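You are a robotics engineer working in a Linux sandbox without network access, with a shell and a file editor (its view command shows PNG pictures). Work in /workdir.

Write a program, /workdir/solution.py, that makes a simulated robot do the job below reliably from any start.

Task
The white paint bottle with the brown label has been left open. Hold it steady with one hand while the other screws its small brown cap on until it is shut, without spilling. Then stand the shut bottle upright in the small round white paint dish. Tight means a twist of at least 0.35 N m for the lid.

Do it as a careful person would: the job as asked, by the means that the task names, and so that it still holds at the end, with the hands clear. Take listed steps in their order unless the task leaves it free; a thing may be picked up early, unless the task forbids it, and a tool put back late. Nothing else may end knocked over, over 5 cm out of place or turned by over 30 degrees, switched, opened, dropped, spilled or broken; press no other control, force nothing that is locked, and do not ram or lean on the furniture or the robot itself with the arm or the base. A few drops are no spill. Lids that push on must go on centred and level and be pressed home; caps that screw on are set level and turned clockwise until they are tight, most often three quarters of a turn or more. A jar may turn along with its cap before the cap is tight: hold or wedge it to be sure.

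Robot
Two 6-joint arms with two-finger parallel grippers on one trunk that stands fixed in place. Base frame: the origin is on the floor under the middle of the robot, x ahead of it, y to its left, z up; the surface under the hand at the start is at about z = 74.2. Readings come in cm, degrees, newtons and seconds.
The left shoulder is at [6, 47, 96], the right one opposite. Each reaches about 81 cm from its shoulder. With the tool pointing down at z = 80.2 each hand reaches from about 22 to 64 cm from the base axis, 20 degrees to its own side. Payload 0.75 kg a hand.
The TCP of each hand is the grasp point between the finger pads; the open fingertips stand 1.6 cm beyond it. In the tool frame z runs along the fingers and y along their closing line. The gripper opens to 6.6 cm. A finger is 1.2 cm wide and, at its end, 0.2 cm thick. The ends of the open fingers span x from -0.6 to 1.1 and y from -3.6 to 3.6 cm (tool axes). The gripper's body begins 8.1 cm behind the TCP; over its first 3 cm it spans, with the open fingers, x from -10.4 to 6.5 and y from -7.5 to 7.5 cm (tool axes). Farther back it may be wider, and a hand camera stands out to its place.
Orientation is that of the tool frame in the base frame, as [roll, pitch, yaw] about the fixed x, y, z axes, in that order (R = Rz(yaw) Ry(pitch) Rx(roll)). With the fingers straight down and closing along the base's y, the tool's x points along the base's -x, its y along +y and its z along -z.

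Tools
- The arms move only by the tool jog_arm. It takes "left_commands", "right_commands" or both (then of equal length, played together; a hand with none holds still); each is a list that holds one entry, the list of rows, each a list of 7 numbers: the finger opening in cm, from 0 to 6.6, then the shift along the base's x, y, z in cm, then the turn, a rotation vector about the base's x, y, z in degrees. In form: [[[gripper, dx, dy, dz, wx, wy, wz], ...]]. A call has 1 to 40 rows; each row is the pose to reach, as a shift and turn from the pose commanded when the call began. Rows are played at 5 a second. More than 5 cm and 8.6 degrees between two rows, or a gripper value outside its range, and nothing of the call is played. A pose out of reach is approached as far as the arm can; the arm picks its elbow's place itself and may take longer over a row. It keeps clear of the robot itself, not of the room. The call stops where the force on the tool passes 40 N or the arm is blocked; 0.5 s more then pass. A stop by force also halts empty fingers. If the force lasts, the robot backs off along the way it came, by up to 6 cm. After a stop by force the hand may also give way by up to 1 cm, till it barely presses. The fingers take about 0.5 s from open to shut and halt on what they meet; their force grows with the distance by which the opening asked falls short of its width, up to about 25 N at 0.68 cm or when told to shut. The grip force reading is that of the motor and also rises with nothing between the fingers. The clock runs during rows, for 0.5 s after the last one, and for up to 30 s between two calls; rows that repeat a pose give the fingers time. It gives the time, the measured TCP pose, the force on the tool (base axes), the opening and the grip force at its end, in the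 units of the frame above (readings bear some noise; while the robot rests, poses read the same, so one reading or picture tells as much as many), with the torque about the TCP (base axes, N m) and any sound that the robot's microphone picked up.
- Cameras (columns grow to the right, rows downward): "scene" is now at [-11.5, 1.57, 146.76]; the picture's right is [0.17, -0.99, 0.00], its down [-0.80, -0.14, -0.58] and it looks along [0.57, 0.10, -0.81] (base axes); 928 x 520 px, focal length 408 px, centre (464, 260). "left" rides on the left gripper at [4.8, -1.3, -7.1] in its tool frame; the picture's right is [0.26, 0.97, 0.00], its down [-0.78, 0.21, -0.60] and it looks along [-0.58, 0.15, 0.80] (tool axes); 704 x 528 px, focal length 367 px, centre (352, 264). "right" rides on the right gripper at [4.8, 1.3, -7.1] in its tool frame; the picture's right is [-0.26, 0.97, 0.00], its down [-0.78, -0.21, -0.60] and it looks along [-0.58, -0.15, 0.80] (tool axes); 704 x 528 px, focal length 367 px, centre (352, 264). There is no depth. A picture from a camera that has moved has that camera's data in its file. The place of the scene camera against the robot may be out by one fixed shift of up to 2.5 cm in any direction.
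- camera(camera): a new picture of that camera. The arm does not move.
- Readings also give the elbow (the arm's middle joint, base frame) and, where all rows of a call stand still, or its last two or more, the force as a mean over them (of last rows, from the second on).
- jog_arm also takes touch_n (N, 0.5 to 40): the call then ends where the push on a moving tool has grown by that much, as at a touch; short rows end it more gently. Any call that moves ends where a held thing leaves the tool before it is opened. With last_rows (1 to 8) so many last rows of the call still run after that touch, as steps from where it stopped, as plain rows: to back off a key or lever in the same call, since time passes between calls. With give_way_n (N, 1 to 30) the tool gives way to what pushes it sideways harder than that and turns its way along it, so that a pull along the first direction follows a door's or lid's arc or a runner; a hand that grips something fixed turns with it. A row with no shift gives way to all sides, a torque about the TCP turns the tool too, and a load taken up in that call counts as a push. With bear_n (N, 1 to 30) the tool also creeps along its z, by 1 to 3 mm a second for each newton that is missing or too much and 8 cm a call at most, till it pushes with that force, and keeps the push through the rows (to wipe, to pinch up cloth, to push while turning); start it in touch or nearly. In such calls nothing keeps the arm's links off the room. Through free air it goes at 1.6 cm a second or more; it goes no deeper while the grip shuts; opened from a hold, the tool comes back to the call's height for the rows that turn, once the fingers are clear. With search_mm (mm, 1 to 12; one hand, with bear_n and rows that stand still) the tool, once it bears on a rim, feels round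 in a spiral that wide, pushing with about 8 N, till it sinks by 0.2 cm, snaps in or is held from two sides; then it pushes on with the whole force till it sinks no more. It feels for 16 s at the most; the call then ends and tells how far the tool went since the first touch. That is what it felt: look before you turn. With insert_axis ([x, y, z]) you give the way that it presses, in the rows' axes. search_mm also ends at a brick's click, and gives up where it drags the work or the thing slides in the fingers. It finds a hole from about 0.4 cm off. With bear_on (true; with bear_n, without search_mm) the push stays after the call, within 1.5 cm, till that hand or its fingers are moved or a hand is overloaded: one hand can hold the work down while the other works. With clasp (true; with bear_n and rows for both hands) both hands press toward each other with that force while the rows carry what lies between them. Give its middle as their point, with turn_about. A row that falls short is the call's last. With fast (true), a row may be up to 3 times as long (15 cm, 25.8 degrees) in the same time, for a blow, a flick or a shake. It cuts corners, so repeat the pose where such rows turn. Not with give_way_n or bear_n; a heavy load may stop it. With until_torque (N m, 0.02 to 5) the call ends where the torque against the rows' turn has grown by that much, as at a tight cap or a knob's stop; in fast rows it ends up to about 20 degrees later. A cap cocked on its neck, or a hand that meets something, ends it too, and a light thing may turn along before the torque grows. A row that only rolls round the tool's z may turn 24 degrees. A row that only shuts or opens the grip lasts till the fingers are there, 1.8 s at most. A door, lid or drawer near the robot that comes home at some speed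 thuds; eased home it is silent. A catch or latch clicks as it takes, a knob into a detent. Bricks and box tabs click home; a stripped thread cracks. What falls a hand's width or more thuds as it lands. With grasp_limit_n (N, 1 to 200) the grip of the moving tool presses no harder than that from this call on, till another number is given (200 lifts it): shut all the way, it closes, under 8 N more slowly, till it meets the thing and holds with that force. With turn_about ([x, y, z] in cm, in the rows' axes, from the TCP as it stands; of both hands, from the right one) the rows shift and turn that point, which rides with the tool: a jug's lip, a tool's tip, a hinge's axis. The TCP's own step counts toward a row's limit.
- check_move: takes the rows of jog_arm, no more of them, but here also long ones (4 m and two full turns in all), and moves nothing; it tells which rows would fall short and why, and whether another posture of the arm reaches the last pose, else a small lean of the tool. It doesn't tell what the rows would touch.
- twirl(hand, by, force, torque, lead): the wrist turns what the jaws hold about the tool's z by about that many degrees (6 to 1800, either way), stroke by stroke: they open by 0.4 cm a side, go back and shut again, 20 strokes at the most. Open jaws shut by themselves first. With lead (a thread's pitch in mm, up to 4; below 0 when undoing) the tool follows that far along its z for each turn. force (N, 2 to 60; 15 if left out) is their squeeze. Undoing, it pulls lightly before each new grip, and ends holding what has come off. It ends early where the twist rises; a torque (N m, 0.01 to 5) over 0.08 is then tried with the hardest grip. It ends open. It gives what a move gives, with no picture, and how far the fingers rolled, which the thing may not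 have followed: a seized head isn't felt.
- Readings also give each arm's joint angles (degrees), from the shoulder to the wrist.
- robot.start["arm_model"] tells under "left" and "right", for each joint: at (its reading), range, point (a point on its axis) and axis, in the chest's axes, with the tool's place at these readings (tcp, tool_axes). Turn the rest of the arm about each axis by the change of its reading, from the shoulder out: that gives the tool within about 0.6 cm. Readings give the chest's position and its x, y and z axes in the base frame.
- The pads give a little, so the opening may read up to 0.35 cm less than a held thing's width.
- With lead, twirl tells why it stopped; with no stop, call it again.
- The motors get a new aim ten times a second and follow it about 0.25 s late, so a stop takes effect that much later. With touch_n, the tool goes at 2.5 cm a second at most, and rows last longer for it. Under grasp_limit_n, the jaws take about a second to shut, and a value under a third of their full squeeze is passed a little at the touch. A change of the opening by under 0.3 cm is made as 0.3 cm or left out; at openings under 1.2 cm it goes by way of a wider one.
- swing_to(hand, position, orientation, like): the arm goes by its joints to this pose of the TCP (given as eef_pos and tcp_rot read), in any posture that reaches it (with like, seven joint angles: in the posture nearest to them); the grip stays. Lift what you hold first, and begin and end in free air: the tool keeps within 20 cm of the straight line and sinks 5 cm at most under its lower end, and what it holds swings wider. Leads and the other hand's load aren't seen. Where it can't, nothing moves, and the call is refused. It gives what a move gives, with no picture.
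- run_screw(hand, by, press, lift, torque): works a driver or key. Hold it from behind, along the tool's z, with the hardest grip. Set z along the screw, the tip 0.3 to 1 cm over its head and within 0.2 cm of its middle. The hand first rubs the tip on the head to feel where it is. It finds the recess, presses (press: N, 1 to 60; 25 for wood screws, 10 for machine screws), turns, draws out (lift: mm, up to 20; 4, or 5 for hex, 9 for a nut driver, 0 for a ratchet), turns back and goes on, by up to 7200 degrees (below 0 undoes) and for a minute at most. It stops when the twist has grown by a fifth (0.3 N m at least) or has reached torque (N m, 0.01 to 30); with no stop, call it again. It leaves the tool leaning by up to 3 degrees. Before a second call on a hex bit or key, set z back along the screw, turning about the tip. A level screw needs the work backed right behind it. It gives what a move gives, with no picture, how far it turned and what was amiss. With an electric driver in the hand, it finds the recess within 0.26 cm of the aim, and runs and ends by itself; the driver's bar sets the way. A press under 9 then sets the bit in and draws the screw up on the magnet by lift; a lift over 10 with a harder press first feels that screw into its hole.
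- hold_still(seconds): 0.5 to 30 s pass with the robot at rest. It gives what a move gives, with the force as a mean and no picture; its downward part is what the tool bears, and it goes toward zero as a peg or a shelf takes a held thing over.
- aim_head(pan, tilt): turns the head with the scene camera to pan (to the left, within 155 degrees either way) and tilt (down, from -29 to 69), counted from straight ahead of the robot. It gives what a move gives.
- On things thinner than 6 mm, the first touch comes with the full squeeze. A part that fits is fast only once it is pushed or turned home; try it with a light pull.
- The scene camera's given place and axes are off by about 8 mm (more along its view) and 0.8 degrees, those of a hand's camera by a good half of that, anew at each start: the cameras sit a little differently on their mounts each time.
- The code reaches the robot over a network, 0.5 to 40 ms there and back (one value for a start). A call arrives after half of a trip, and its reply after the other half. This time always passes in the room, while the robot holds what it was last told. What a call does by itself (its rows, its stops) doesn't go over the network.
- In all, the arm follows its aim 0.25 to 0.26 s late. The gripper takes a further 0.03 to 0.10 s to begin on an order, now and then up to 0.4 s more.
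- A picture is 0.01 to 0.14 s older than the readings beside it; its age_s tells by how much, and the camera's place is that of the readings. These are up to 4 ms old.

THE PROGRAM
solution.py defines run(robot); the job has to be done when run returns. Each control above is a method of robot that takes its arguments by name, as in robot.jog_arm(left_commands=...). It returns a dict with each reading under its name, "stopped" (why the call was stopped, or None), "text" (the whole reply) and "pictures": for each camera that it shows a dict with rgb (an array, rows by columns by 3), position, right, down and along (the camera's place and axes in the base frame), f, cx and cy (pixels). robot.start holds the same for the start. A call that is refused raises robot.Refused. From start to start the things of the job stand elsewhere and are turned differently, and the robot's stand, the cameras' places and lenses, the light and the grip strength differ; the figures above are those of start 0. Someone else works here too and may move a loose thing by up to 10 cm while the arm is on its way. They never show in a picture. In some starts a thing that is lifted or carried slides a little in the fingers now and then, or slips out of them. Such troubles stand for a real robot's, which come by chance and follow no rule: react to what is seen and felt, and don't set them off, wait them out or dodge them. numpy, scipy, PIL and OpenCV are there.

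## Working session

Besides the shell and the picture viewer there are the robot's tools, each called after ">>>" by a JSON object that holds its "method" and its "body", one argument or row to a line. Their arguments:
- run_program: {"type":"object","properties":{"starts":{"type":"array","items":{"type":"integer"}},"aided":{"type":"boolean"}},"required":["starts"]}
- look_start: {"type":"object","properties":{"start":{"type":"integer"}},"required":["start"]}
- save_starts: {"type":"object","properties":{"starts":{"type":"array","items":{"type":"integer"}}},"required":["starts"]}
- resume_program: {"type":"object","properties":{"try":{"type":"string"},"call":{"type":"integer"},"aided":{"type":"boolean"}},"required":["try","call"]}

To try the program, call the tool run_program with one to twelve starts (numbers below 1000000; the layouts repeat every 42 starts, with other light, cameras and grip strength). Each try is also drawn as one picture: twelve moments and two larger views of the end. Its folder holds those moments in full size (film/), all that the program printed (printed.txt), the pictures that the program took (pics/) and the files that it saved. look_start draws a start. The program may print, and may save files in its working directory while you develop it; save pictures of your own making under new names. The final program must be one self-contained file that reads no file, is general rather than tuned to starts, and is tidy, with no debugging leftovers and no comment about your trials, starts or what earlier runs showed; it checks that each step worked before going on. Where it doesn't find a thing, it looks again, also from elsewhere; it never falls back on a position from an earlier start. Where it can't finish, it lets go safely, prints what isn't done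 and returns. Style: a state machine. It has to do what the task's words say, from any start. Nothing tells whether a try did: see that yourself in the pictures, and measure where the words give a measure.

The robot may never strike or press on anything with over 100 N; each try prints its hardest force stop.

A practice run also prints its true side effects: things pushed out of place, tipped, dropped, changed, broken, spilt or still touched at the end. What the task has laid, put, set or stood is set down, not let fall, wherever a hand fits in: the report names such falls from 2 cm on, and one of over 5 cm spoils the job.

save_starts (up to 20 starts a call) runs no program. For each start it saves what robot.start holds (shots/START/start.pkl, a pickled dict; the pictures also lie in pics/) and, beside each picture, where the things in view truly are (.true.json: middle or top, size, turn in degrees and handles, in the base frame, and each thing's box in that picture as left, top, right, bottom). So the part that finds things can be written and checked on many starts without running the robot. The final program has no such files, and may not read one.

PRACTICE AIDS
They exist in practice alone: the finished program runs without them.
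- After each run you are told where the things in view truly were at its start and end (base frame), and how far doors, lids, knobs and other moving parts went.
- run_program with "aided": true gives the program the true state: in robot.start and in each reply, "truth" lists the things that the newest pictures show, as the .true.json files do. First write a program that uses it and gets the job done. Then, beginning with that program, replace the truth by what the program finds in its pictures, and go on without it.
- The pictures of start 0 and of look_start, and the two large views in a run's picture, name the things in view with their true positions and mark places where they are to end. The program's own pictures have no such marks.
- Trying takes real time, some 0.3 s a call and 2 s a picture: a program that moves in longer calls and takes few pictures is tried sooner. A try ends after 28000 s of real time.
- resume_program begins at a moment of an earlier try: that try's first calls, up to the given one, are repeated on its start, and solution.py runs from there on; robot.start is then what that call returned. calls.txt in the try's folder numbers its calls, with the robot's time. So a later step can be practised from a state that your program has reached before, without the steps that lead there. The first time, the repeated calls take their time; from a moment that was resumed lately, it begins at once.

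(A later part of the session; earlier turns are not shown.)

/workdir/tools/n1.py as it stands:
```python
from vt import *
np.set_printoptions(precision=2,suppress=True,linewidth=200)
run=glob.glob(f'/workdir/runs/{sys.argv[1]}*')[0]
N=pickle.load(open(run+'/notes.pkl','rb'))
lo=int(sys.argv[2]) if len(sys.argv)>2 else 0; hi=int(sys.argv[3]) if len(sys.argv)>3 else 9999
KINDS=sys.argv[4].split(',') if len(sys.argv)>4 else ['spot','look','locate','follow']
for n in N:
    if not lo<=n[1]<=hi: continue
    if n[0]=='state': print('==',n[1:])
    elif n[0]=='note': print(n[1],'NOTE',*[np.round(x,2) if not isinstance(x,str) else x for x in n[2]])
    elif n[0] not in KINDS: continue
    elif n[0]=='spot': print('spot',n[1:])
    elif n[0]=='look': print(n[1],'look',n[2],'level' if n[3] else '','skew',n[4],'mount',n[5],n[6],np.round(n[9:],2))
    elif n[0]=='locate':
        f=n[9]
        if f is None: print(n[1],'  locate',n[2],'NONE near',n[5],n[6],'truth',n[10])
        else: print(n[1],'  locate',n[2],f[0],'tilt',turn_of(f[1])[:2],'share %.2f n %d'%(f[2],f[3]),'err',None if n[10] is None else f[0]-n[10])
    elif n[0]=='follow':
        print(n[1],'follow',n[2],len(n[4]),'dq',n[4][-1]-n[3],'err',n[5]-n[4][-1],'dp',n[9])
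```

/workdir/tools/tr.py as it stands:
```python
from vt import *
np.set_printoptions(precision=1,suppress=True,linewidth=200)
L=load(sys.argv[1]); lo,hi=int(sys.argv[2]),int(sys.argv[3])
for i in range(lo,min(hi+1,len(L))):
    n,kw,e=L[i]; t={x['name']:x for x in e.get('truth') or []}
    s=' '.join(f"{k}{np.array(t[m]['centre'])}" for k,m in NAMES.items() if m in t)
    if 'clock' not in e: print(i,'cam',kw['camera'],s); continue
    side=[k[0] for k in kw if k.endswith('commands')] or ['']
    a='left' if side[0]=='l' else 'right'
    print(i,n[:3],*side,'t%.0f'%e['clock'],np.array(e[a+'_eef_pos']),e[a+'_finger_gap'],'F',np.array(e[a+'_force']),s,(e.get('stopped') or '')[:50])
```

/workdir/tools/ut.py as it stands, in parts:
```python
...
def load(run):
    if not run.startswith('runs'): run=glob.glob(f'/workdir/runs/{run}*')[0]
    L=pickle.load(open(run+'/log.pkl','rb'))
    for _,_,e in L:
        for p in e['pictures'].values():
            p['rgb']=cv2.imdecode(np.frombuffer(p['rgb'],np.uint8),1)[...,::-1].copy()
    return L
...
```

```bash
cd /workdir/tools && python3 tr.py 030_start35 130 168 | cut -c1-170; python3 n1.py 030_start35 140 179 locate; python3 l1.py 030_start23:172:dish 030_start23:174:dish 030_start23:177:dish 030_start35:152:dish 030_start35:154:dish 030_start35:165:dish
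```

```text
130 jog r t255 [37.8 -6.5 90.8] 6.59 F [-2.7 -3.2 -2.5] b[38.  -6.6 82.6] c[38.  -6.6 90.6] d[ 30.6 -14.6  75.4] 
131 jog r t256 [37.9 -6.4 90.9] 6.59 F [ 9.3 12.5  2.4] b[38.  -6.6 82.6] c[38.  -6.6 90.6] d[ 30.6 -14.6  75.4] 
132 jog r t258 [37.9 -6.5 90.9] 6.59 F [-4.7 -5.8 -4.7] b[38.  -6.6 82.6] c[38.  -6.6 90.6] d[ 30.6 -14.6  75.4] 
133 cam right b[38.  -6.6 82.6] c[38.  -6.6 90.6] d[ 30.6 -14.6  75.4]
134 jog r t262 [37.8 -6.5 90.9] 3.2 F [-4.7 -5.2 -0.6] b[38.  -6.5 82.6] c[38.  -6.5 90.6] d[ 30.6 -14.6  75.4] 
135 cam left b[38.  -6.5 82.6] c[38.  -6.5 90.6] d[ 30.6 -14.6  75.4]
136 jog r t265 [37.8 -6.5 93.6] 3.2 F [ 0.3  1.1 -5.1] b[37.9 -6.6 85.3] c[38.  -6.5 93.2] d[ 30.6 -14.6  75.4] 
137 jog r t267 [37.8 -6.5 93.9] 3.2 F [ 4.8  6.8 -3.3] b[37.9 -6.6 85.6] c[37.9 -6.5 93.5] d[ 30.6 -14.6  75.4] 
138 jog r t271 [ 29.9 -14.4  94.9] 0.0 F [-3.  -3.5 -2.5] b[ 30.6 -13.7  83. ] c[ 30.6 -13.7  91. ] d[ 30.6 -14.4  75.4] stopped in row 17 (right hand): the held thing le
139 jog r t274 [ 30.  -14.3  94.9] 0.97 F [3.  4.1 1.1] b[ 30.6 -13.6  83. ] c[ 30.6 -13.6  91. ] d[ 30.6 -14.4  75.4] 
140 jog r t279 [ 30.  -14.3 101.8] 0.97 F [1.8 3.1 1.6] b[ 30.6 -13.6  83. ] c[ 30.6 -13.6  91. ] d[ 30.6 -14.4  75.4] 
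141 jog r t284 [ 30.  -14.3 101.8] 6.55 F [-2.5 -2.1 -2.1] b[ 30.6 -13.6  83. ] c[ 30.6 -13.6  91. ] d[ 30.6 -14.4  75.4] 
142 jog r t286 [ 27.9 -30.6 107.2] 6.55 F [ 2.2 -0.6  2.8] b[ 30.6 -13.6  83. ] c[ 30.6 -13.6  91. ] d[ 30.6 -14.4  75.4] 
143 jog l t290 [ 27.9  30.6 106.4] 6.59 F [ 1.5 -1.7  2.2] b[ 30.6 -13.6  83. ] c[ 30.6 -13.6  91. ] d[ 30.6 -14.4  75.4] 
144 swi  t291 [ 28.  -30.5 106.3] 6.55 F [1.3 1.5 7.1] b[ 30.6 -13.6  83. ] c[ 30.6 -13.6  91. ] d[ 30.6 -14.4  75.4] 
145 swi  t292 [ 27.9 -30.5 106.2] 6.55 F [0.7 2.5 7.8] b[ 30.6 -13.6  83. ] c[ 30.6 -13.6  91. ] d[ 30.6 -14.4  75.4] 
146 aim  t293 [ 27.9 -30.6 106.2] 6.55 F [0.2 1.8 6.1] b[ 30.6 -13.6  83. ] c[ 30.6 -13.6  91. ] d[ 30.6 -14.4  75.4] 
147 cam scene b[ 30.6 -13.6  83. ] c[ 30.6 -13.6  91. ] d[ 30.6 -14.4  75.4]
148 jog l t297 [ 22.3   6.  100.3] 6.59 F [-1.3  2.2 -1.9] b[ 30.6 -13.6  83. ] c[ 30.6 -13.6  91. ] d[ 30.6 -14.4  75.4] 
149 jog l t298 [ 22.3   5.9 100.3] 6.59 F [-1.1  1.4 -2.3] b[ 30.6 -13.6  83. ] c[ 30.6 -13.6  91. ] d[ 30.6 -14.4  75.4] 
150 cam left b[ 30.6 -13.6  83. ] c[ 30.6 -13.6  91. ] d[ 30.6 -14.4  75.4]
151 jog l t303 [ 27.9  30.6 106.2] 6.59 F [ 3.5 -3.6  3.4] b[ 30.6 -13.6  83. ] c[ 30.6 -13.6  91. ] d[ 30.6 -14.4  75.4] 
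152 cam scene b[ 30.6 -13.6  83. ] c[ 30.6 -13.6  91. ] d[ 30.6 -14.4  75.4]
153 jog l t307 [ 17.4   9.6 103.7] 6.59 F [-2.4  6.4 -5.5] b[ 30.6 -13.6  83. ] c[ 30.6 -13.6  91. ] d[ 30.6 -14.4  75.4] 
154 cam left b[ 30.6 -13.6  83. ] c[ 30.6 -13.6  91. ] d[ 30.6 -14.4  75.4]
155 jog r t310 [ 28.8 -16.2  99.9] 6.55 F [ -9.1 -11.5  -7.2] b[ 30.6 -13.6  83. ] c[ 30.6 -13.6  91. ] d[ 30.6 -14.4  75.4] 
156 cam right b[ 30.6 -13.6  83. ] c[ 30.6 -13.6  91. ] d[ 30.6 -14.4  75.4]
157 jog r t314 [ 30.4 -13.6  94.1] 6.55 F [-0.3  1.9  1.6] b[ 30.6 -13.6  83. ] c[ 30.6 -13.6  91. ] d[ 30.6 -14.4  75.4] 
158 cam right b[ 30.6 -13.6  83. ] c[ 30.6 -13.6  91. ] d[ 30.6 -14.4  75.4]
159 jog r t317 [ 30.3 -13.8  91.2] 6.55 F [-3.5 -2.  -1.6] b[ 30.6 -13.6  83. ] c[ 30.6 -13.6  91. ] d[ 30.6 -14.4  75.4] 
160 jog r t319 [ 30.4 -13.6  91.2] 6.55 F [-1.2 -0.8 -1.9] b[ 30.6 -13.6  83. ] c[ 30.6 -13.6  91. ] d[ 30.6 -14.4  75.4] 
161 jog r t320 [ 30.4 -13.7  91.2] 6.55 F [ 2.   1.5 -0.1] b[ 30.6 -13.6  83. ] c[ 30.6 -13.6  91. ] d[ 30.6 -14.4  75.4] 
162 jog r t321 [ 30.4 -13.7  91.2] 6.55 F [3.8 4.5 1.2] b[ 30.6 -13.6  83. ] c[ 30.6 -13.6  91. ] d[ 30.6 -14.4  75.4] 
163 cam right b[ 30.6 -13.6  83. ] c[ 30.6 -13.6  91. ] d[ 30.6 -14.4  75.4]
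164 jog r t325 [ 30.3 -13.7  91.2] 3.2 F [2.6 3.8 2.3] b[ 30.5 -13.7  83. ] c[ 30.5 -13.7  91. ] d[ 30.6 -14.4  75.4] 
165 cam left b[ 30.5 -13.7  83. ] c[ 30.5 -13.7  91. ] d[ 30.6 -14.4  75.4]
166 jog r t329 [ 30.2 -13.8  94. ] 3.2 F [ 1.   1.1 -5.6] b[ 30.4 -13.8  85.7] c[ 30.4 -13.7  93.7] d[ 30.6 -14.4  75.4] 
167 jog r t330 [ 30.3 -13.7  94.3] 3.2 F [ 4.5  6.  -4.8] b[ 30.5 -13.7  86. ] c[ 30.5 -13.7  94. ] d[ 30.6 -14.4  75.4] 
168 jog r t333 [ 24.5 -14.4  94.4] 3.2 F [ 5.1 10.9 -0.4] b[ 24.8 -14.4  86.2] c[ 24.7 -14.4  94.1] d[ 30.6 -14.4  75.4] 
== (143, 'survey', 290.1)
147   locate bottle [ 28.57 -13.16  76.58] tilt [-0. -0.] share 0.64 n 41 err [-2.03  0.44  1.98]
150   locate bottle [ 30.28 -14.42  74.77] tilt [-0.  0.] share 0.77 n 49 err [-0.32 -0.82  0.17]
152   locate bottle [ 28.54 -13.09  76.62] tilt [-0. -0.] share 0.66 n 42 err [-2.06  0.51  2.02]
152   locate cap [ 29.1  -13.77  91.39] tilt [-0. -0.] share 0.69 n 55 err [-1.5  -0.17  1.19]
152   locate dish [ 24.08 -14.15  75.25] tilt [-0.  0.] share 0.49 n 34 err [-6.52  0.25  1.  ]
== (152, 'stand_in_dish', 302.7)
154   locate dish NONE near [ 24.61 -14.39  74.2 ] 12 truth [ 30.6  -14.4   74.25]
156   locate cap [ 30.44 -13.64  90.43] tilt [-0. -0.] share 0.80 n 64 err [-0.16 -0.04  0.23]
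158   locate cap [ 30.37 -13.68  90.48] tilt [ 0. -0.] share 0.76 n 61 err [-0.23 -0.08  0.28]
163   locate cap [ 30.39 -13.69  90.5 ] tilt [ 0. -0.] share 0.74 n 59 err [-0.21 -0.09  0.3 ]
165   locate dish NONE near [ 24.61 -14.39  74.2 ] 12 truth [ 30.6  -14.4   74.25]
169   locate bottle [ 24.43 -15.51  77.83] tilt [-0. -0.] share 0.67 n 43 err [-0.37 -1.11  0.03]
169   locate dish [ 29.84 -14.44  75.24] tilt [-0. -0.] share 0.82 n 51 err [-0.76 -0.04  0.99]
171   locate bottle [ 30.18 -14.91  77.97] tilt [-0. -0.] share 0.70 n 45 err [-0.22 -1.11  0.07]
171   locate dish [ 29.76 -14.33  75.31] tilt [-0.  0.] share 0.84 n 54 err [-0.84  0.07  1.06]
== (177, 'check', 356.4)
178   locate bottle [ 30.1  -14.98  74.67] tilt [-0.  0.] share 0.77 n 49 err [-0.2  -1.08  0.07]
178   locate cap [ 30.08 -14.96  90.43] tilt [-0. -0.] share 0.62 n 50 err [-0.22 -1.06  0.23]
178   locate bottle [ 30.1  -14.98  74.67] tilt [-0.  0.] share 0.77 n 49 err [-0.2  -1.08  0.07]
178   locate dish [ 29.74 -14.25  75.45] tilt [-0.  0.] share 0.84 n 37 err [-0.86  0.15  1.2 ]
030_start23:172:dish None near [48.   0.  74.2] cands []
   direct [47.23  0.1  73.59] 0.022222222222222223 1
030_start23:174:dish None near [55.  10.  74.2] cands []
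   direct [55.  10.  74.2] 0.0 0
030_start23:177:dish (array([ 48.64, -16.9 ,  72.78]), np.float64(0.5333333333333333), 48) near [42.  -5.  74.2] cands [array([ 48. , -16. ,  73.4]), array([ 47. , -14.5,  74.6]), array([ 49. , -17. ,  73.4])]
030_start35:152:dish (array([ 24.13, -14.19,  75.13]), np.float64(0.4782608695652174), 33) near [48.   0.  74.2] cands [array([ 33. , -24. ,  73.4]), array([ 32. , -23.5,  75. ]), array([ 25. , -14.5,  73.4])]
030_start35:154:dish None near [ 24.61 -14.39  74.2 ] cands []
   direct [ 25.98 -14.53  74.55] 0.2037037037037037 11
030_start35:165:dish None near [ 24.61 -14.39  74.2 ] cands []
   direct [ 25.3  -15.06  74.53] 0.2631578947368421 15
```

View /workdir/view/a.png

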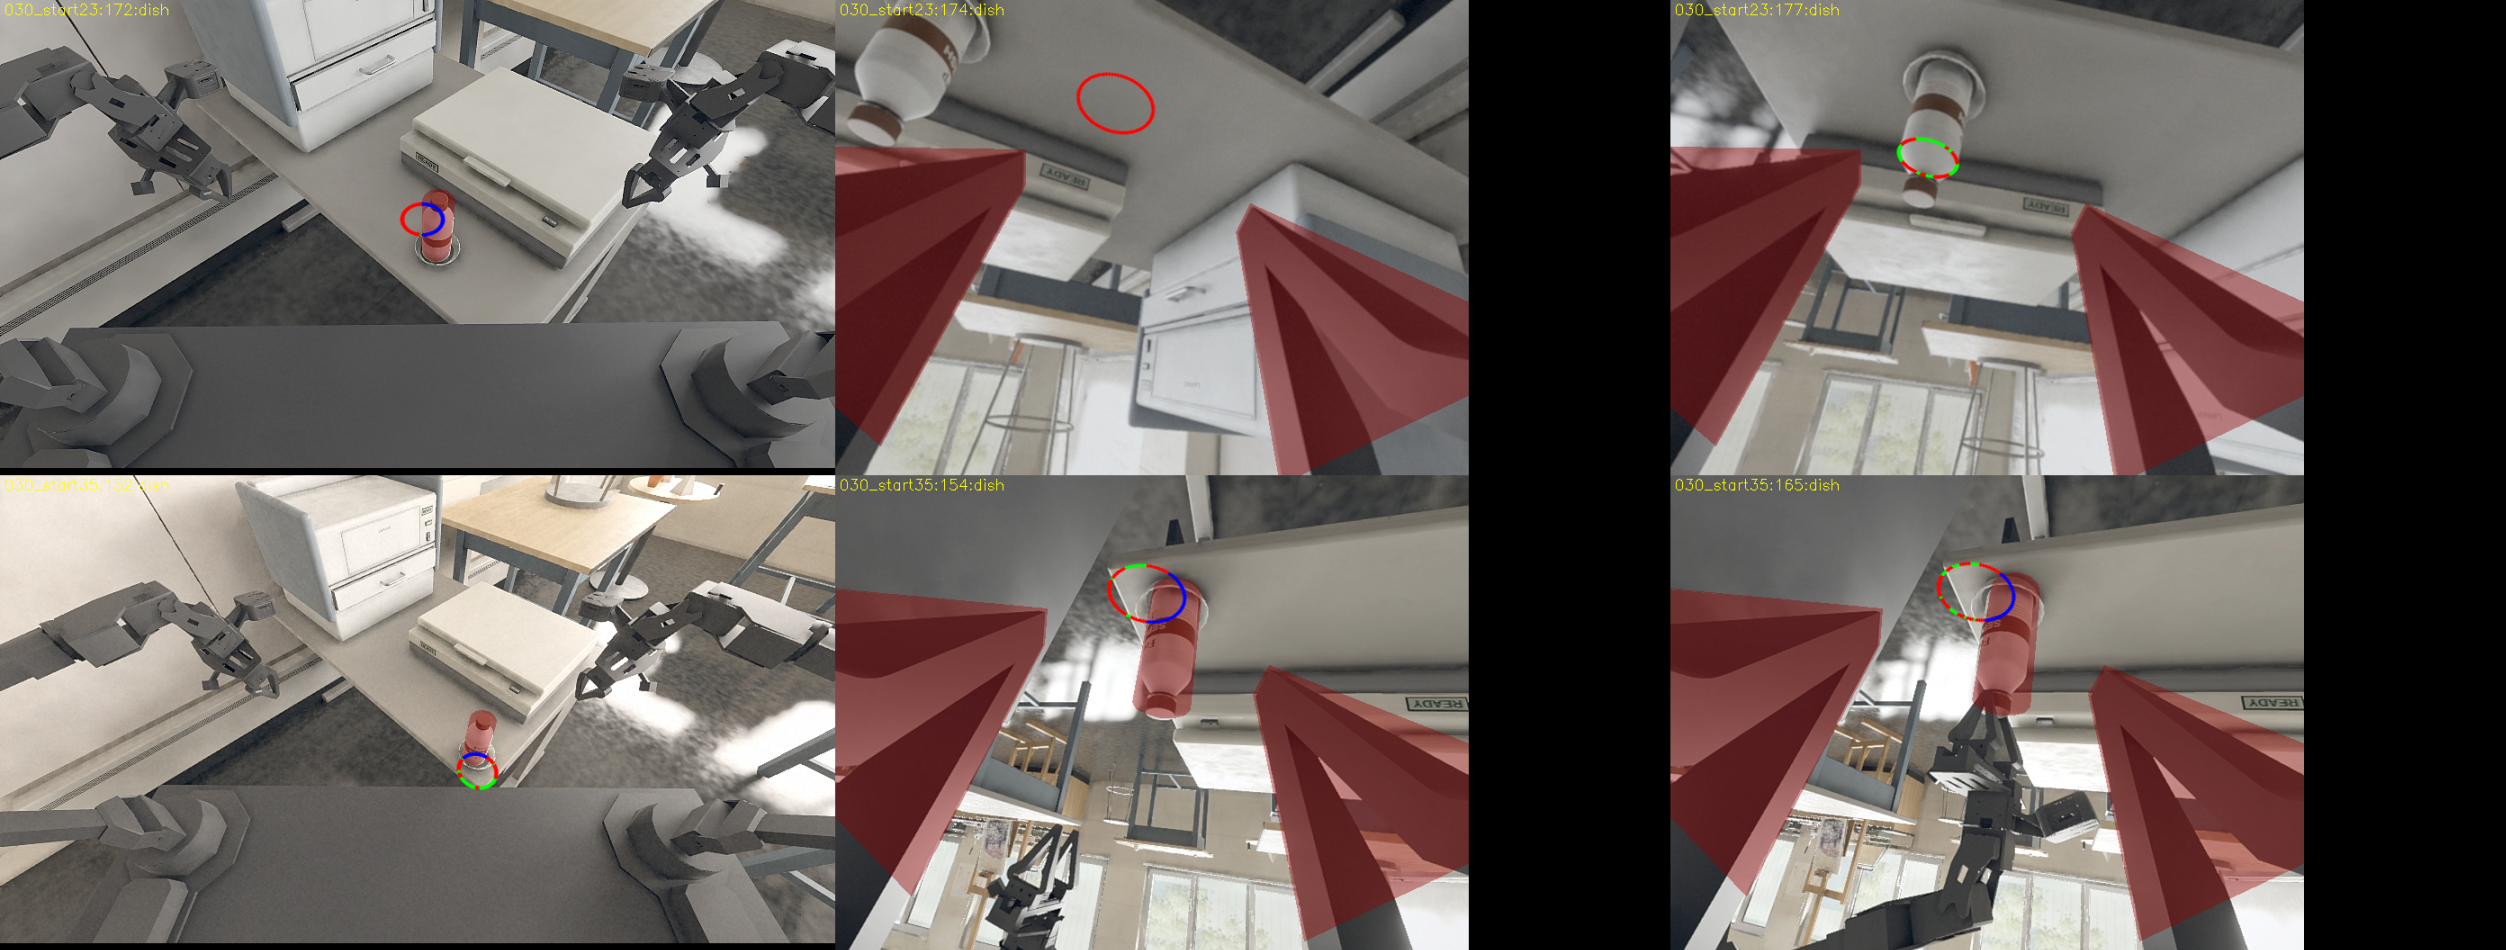

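```bash
cd /workdir/tools && python3 - <<'E'
import pickle,glob,numpy as np
from collections import defaultdict
D=defaultdict(list)
for run in sorted(glob.glob('/workdir/runs/02[01]*')+glob.glob('/workdir/runs/030*')):
    for n in pickle.load(open(run+'/notes.pkl','rb')):
        if n[0]=='locate' and n[9] is not None and n[10] is not None:
            e=np.linalg.norm((n[9][0]-n[10])[:2]); scene=n[3][2]>130
            D[n[2],scene].append((round(n[9][2],2),n[9][3],round(e,1),run[14:],n[1]))
for k,v in D.items():
    v.sort(); print(k,len(v),'pct',np.percentile([x[0] for x in v],[5,25,50]))
    for x in v[:8]: print('    ',*x)
E
cat w1.py | head -20
```

```text
('dish', np.True_) 64 pct [0.736 0.82  1.   ]
     0.49 34 6.5 030_start35 152
     0.69 62 4.3 021_start8 239
     0.73 44 1.3 020_start19 148
     0.73 44 2.0 020_start19 153
     0.77 46 1.1 020_start5 35
     0.77 46 2.0 020_start5 4
     0.77 46 2.1 020_start5 9
     0.77 69 2.1 021_start5 4
('dish', np.False_) 126 pct [0.52 0.74 0.84]
     0.42 38 4.3 021_start8 45
     0.48 29 1.1 020_start19 155
     0.48 43 16.1 030_start23 252
     0.5 45 16.4 030_start23 223
     0.51 46 4.0 021_start13 56
     0.51 46 16.4 030_start23 177
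     0.52 31 6.4 020_start19 151
     0.52 47 1.9 021_start13 161
('bottle', np.True_) 51 pct [0.625 0.69  0.72 ]
     0.53 34 1.8 021_start11 9
     0.61 39 1.5 030_start34 134
     0.61 39 1.5 030_start34 139
     0.64 41 0.3 030_start31 4
     0.64 41 0.4 030_start31 9
     0.64 41 2.1 030_start35 147
     0.66 42 0.4 020_start0 135
     0.66 42 2.1 030_start35 152
('cap', np.True_) 34 pct [0.71 0.8  0.8 ]
     0.69 55 1.5 030_start35 152
     0.71 57 1.5 020_start7 101
     0.71 57 1.8 020_start16 87
     0.77 41 2.0 021_start6 9
     0.78 62 2.1 020_start0 135
     0.79 44 2.9 021_start9 9
     0.79 63 3.6 020_start19 153
     0.8 44 1.6 021_start11 9
('bottle', np.False_) 455 pct [0.64 0.77 0.84]
     0.48 22 0.3 030_start34 19
     0.49 25 0.5 030_start13 19
     0.53 34 0.1 020_start16 170
     0.57 30 1.1 020_start0 16
     0.59 38 0.0 020_start16 174
     0.59 38 0.4 030_start23 216
     0.6 48 0.2 020_start29 82
     0.61 39 0.2 030_start4 12
('cap', np.False_) 240 pct [0.62 0.71 0.75]
     0.41 33 1.0 030_start31 11
     0.46 37 0.7 020_start7 116
     0.52 42 0.6 020_start7 114
     0.52 42 1.5 021_start8 52
     0.54 43 0.5 021_start13 35
     0.59 47 1.1 021_start9 159
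     0.59 47 1.5 030_start4 150
     0.6 48 1.4 030_start34 308
('neck', np.False_) 160 pct [0.799  0.9375 0.98  ]
     0.66 42 0.3 030_start34 164
     0.67 43 0.4 030_start34 60
     0.73 47 0.3 021_start12 44
     0.73 47 0.3 030_start35 42
     0.75 48 0.6 020_start16 43
     0.77 49 0.4 021_start13 74
     0.77 49 0.5 021_start6 43
     0.78 50 0.5 021_start9 44
from vt import *
import json
np.set_printoptions(precision=1,suppress=True,linewidth=200)
def layout(s):
    T={}
    for c in ('scene','left','right'):
        for t in json.load(open(f'/workdir/shots/{s}/pics/000_{c}.true.json'))['things']: T[t['name']]=np.array(t['centre'])
    return T
LS,RS=np.array([6,47,96.]),np.array([6,-47,96.])
if __name__=='__main__':
  for s in range(42):
    T=layout(s); b,d=T['sepia wash bottle'],T['paint dish']; c=T.get('lid'); k=T.get('scanner lid')
    st=lambda p:(p@ROOM)[:2]*[1,-1]
    P=[(b,3.1),(d,5)]+([(c,1.7)] if c is not None else [])
    lo=np.min([st(p)-r for p,r in P],0); hi=np.max([st(p)+r for p,r in P],0)
    spots=grid(np.arange(20,70,.5),np.arange(-35,25,.5),[TABLE])
    S=(spots@ROOM)[:,:2]*[1,-1]
    inside=np.minimum(S-lo,hi-S).min(1)-3.1
    fl,fr=level_distance(spots,LS),level_distance(spots,RS)
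    ahead=unit((spots-LS)*[1,1,0]); fp=spots[:,0]-11*ahead[:,0]-7.5*np.abs(ahead[:,1])-18
```

```bash
cd /workdir/tools && python3 l1.py 021_start8:45:dish 020_start19:155:dish 021_start13:56:dish 020_start19:151:dish 021_start13:161:dish 030_start31:11:cap | cut -c1-150;  python3 - <<'E'
import pickle,glob,numpy as np
v=[]
for run in sorted(glob.glob('/workdir/runs/02[01]*')+glob.glob('/workdir/runs/030*')):
    for n in pickle.load(open(run+'/notes.pkl','rb')):
        if n[0]=='locate' and n[9] is not None and n[10] is not None and n[2]=='dish' and n[3][2]<130 and n[9][2]<.75: v.append((round(n[9][2],2),n[9][3],round(np.linalg.norm((n[9][0]-n[10])[:2]),1),run[14:],n[1]))
for x in sorted(v): print(*x,end=' | ')
E
```

```text
021_start8:45:dish (array([ 40.15, -16.99,  76.8 ]), np.float64(0.43333333333333335), 39) near [ 43.78 -16.3   74.2 ] cands [array([ 41.78, -19.3 ,  7
020_start19:155:dish (array([ 47.15, -10.59,  74.35]), np.float64(0.4888888888888889), 44) near [ 47.45 -17.58  74.2 ] cands [array([ 47.95, -11.08,  
021_start13:56:dish None near [ 34.57 -10.7   74.2 ] cands [array([ 40.07, -15.7 ,  73.4 ]), array([ 39.07, -14.2 ,  74.6 ]), array([36.07, -9.7 , 73.
   direct [33.44 -7.05 78.81] 0.3111111111111111 28
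020_start19:151:dish (array([ 46.53, -10.27,  74.99]), np.float64(0.4888888888888889), 44) near [ 46.89 -10.54  74.2 ] cands [array([ 47.39, -10.54,  
021_start13:161:dish (array([ 36.44, -12.73,  71.99]), np.float64(0.5222222222222223), 47) near [ 36.33 -12.63  72.1 ] cands [array([34.73, -9.43, 71.
030_start31:11:cap None near [55.  10.  74.2] cands [array([51. , 13. , 74.6]), array([51.5, 12. , 73.4]), array([58.5, 12.5, 74.2])]
   direct [55.  10.  74.2] 0.0 0
0.42 38 4.3 021_start8 45 | 0.48 29 1.1 020_start19 155 | 0.48 43 16.1 030_start23 252 | 0.5 45 16.4 030_start23 223 | 0.51 46 4.0 021_start13 56 | 0.51 46 16.4 030_start23 177 | 0.52 31 6.4 020_start19 151 | 0.52 47 1.9 021_start13 161 | 0.52 47 2.2 021_start8 65 | 0.53 32 0.5 020_start7 170 | 0.54 49 1.7 021_start13 149 | 0.57 34 0.2 020_start7 163 | 0.58 35 0.2 020_start7 165 | 0.58 35 0.9 020_start29 150 | 0.6 36 0.3 020_start7 161 | 0.6 36 0.5 020_start0 155 | 0.6 36 0.5 020_start0 162 | 0.6 36 0.6 020_start0 152 | 0.6 36 0.8 020_start19 121 | 0.62 28 0.6 030_start4 150 | 0.63 38 0.6 020_start29 143 | 0.63 38 0.6 020_start29 145 | 0.68 41 0.5 020_start0 7 | 0.7 42 0.4 020_start0 157 | 0.73 35 1.0 030_start34 287 | 0.73 44 0.3 020_start0 133 | 0.73 44 0.5 020_start0 112 | 0.73 44 0.5 020_start0 137 | 0.73 44 0.6 020_start7 148 | 0.73 44 0.8 020_start19 176 | 0.73 47 0.5 021_start4 502 | 0.74 35 1.1 030_start34 295 | 0.74 67 0.3 021_start4 7 | 
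```

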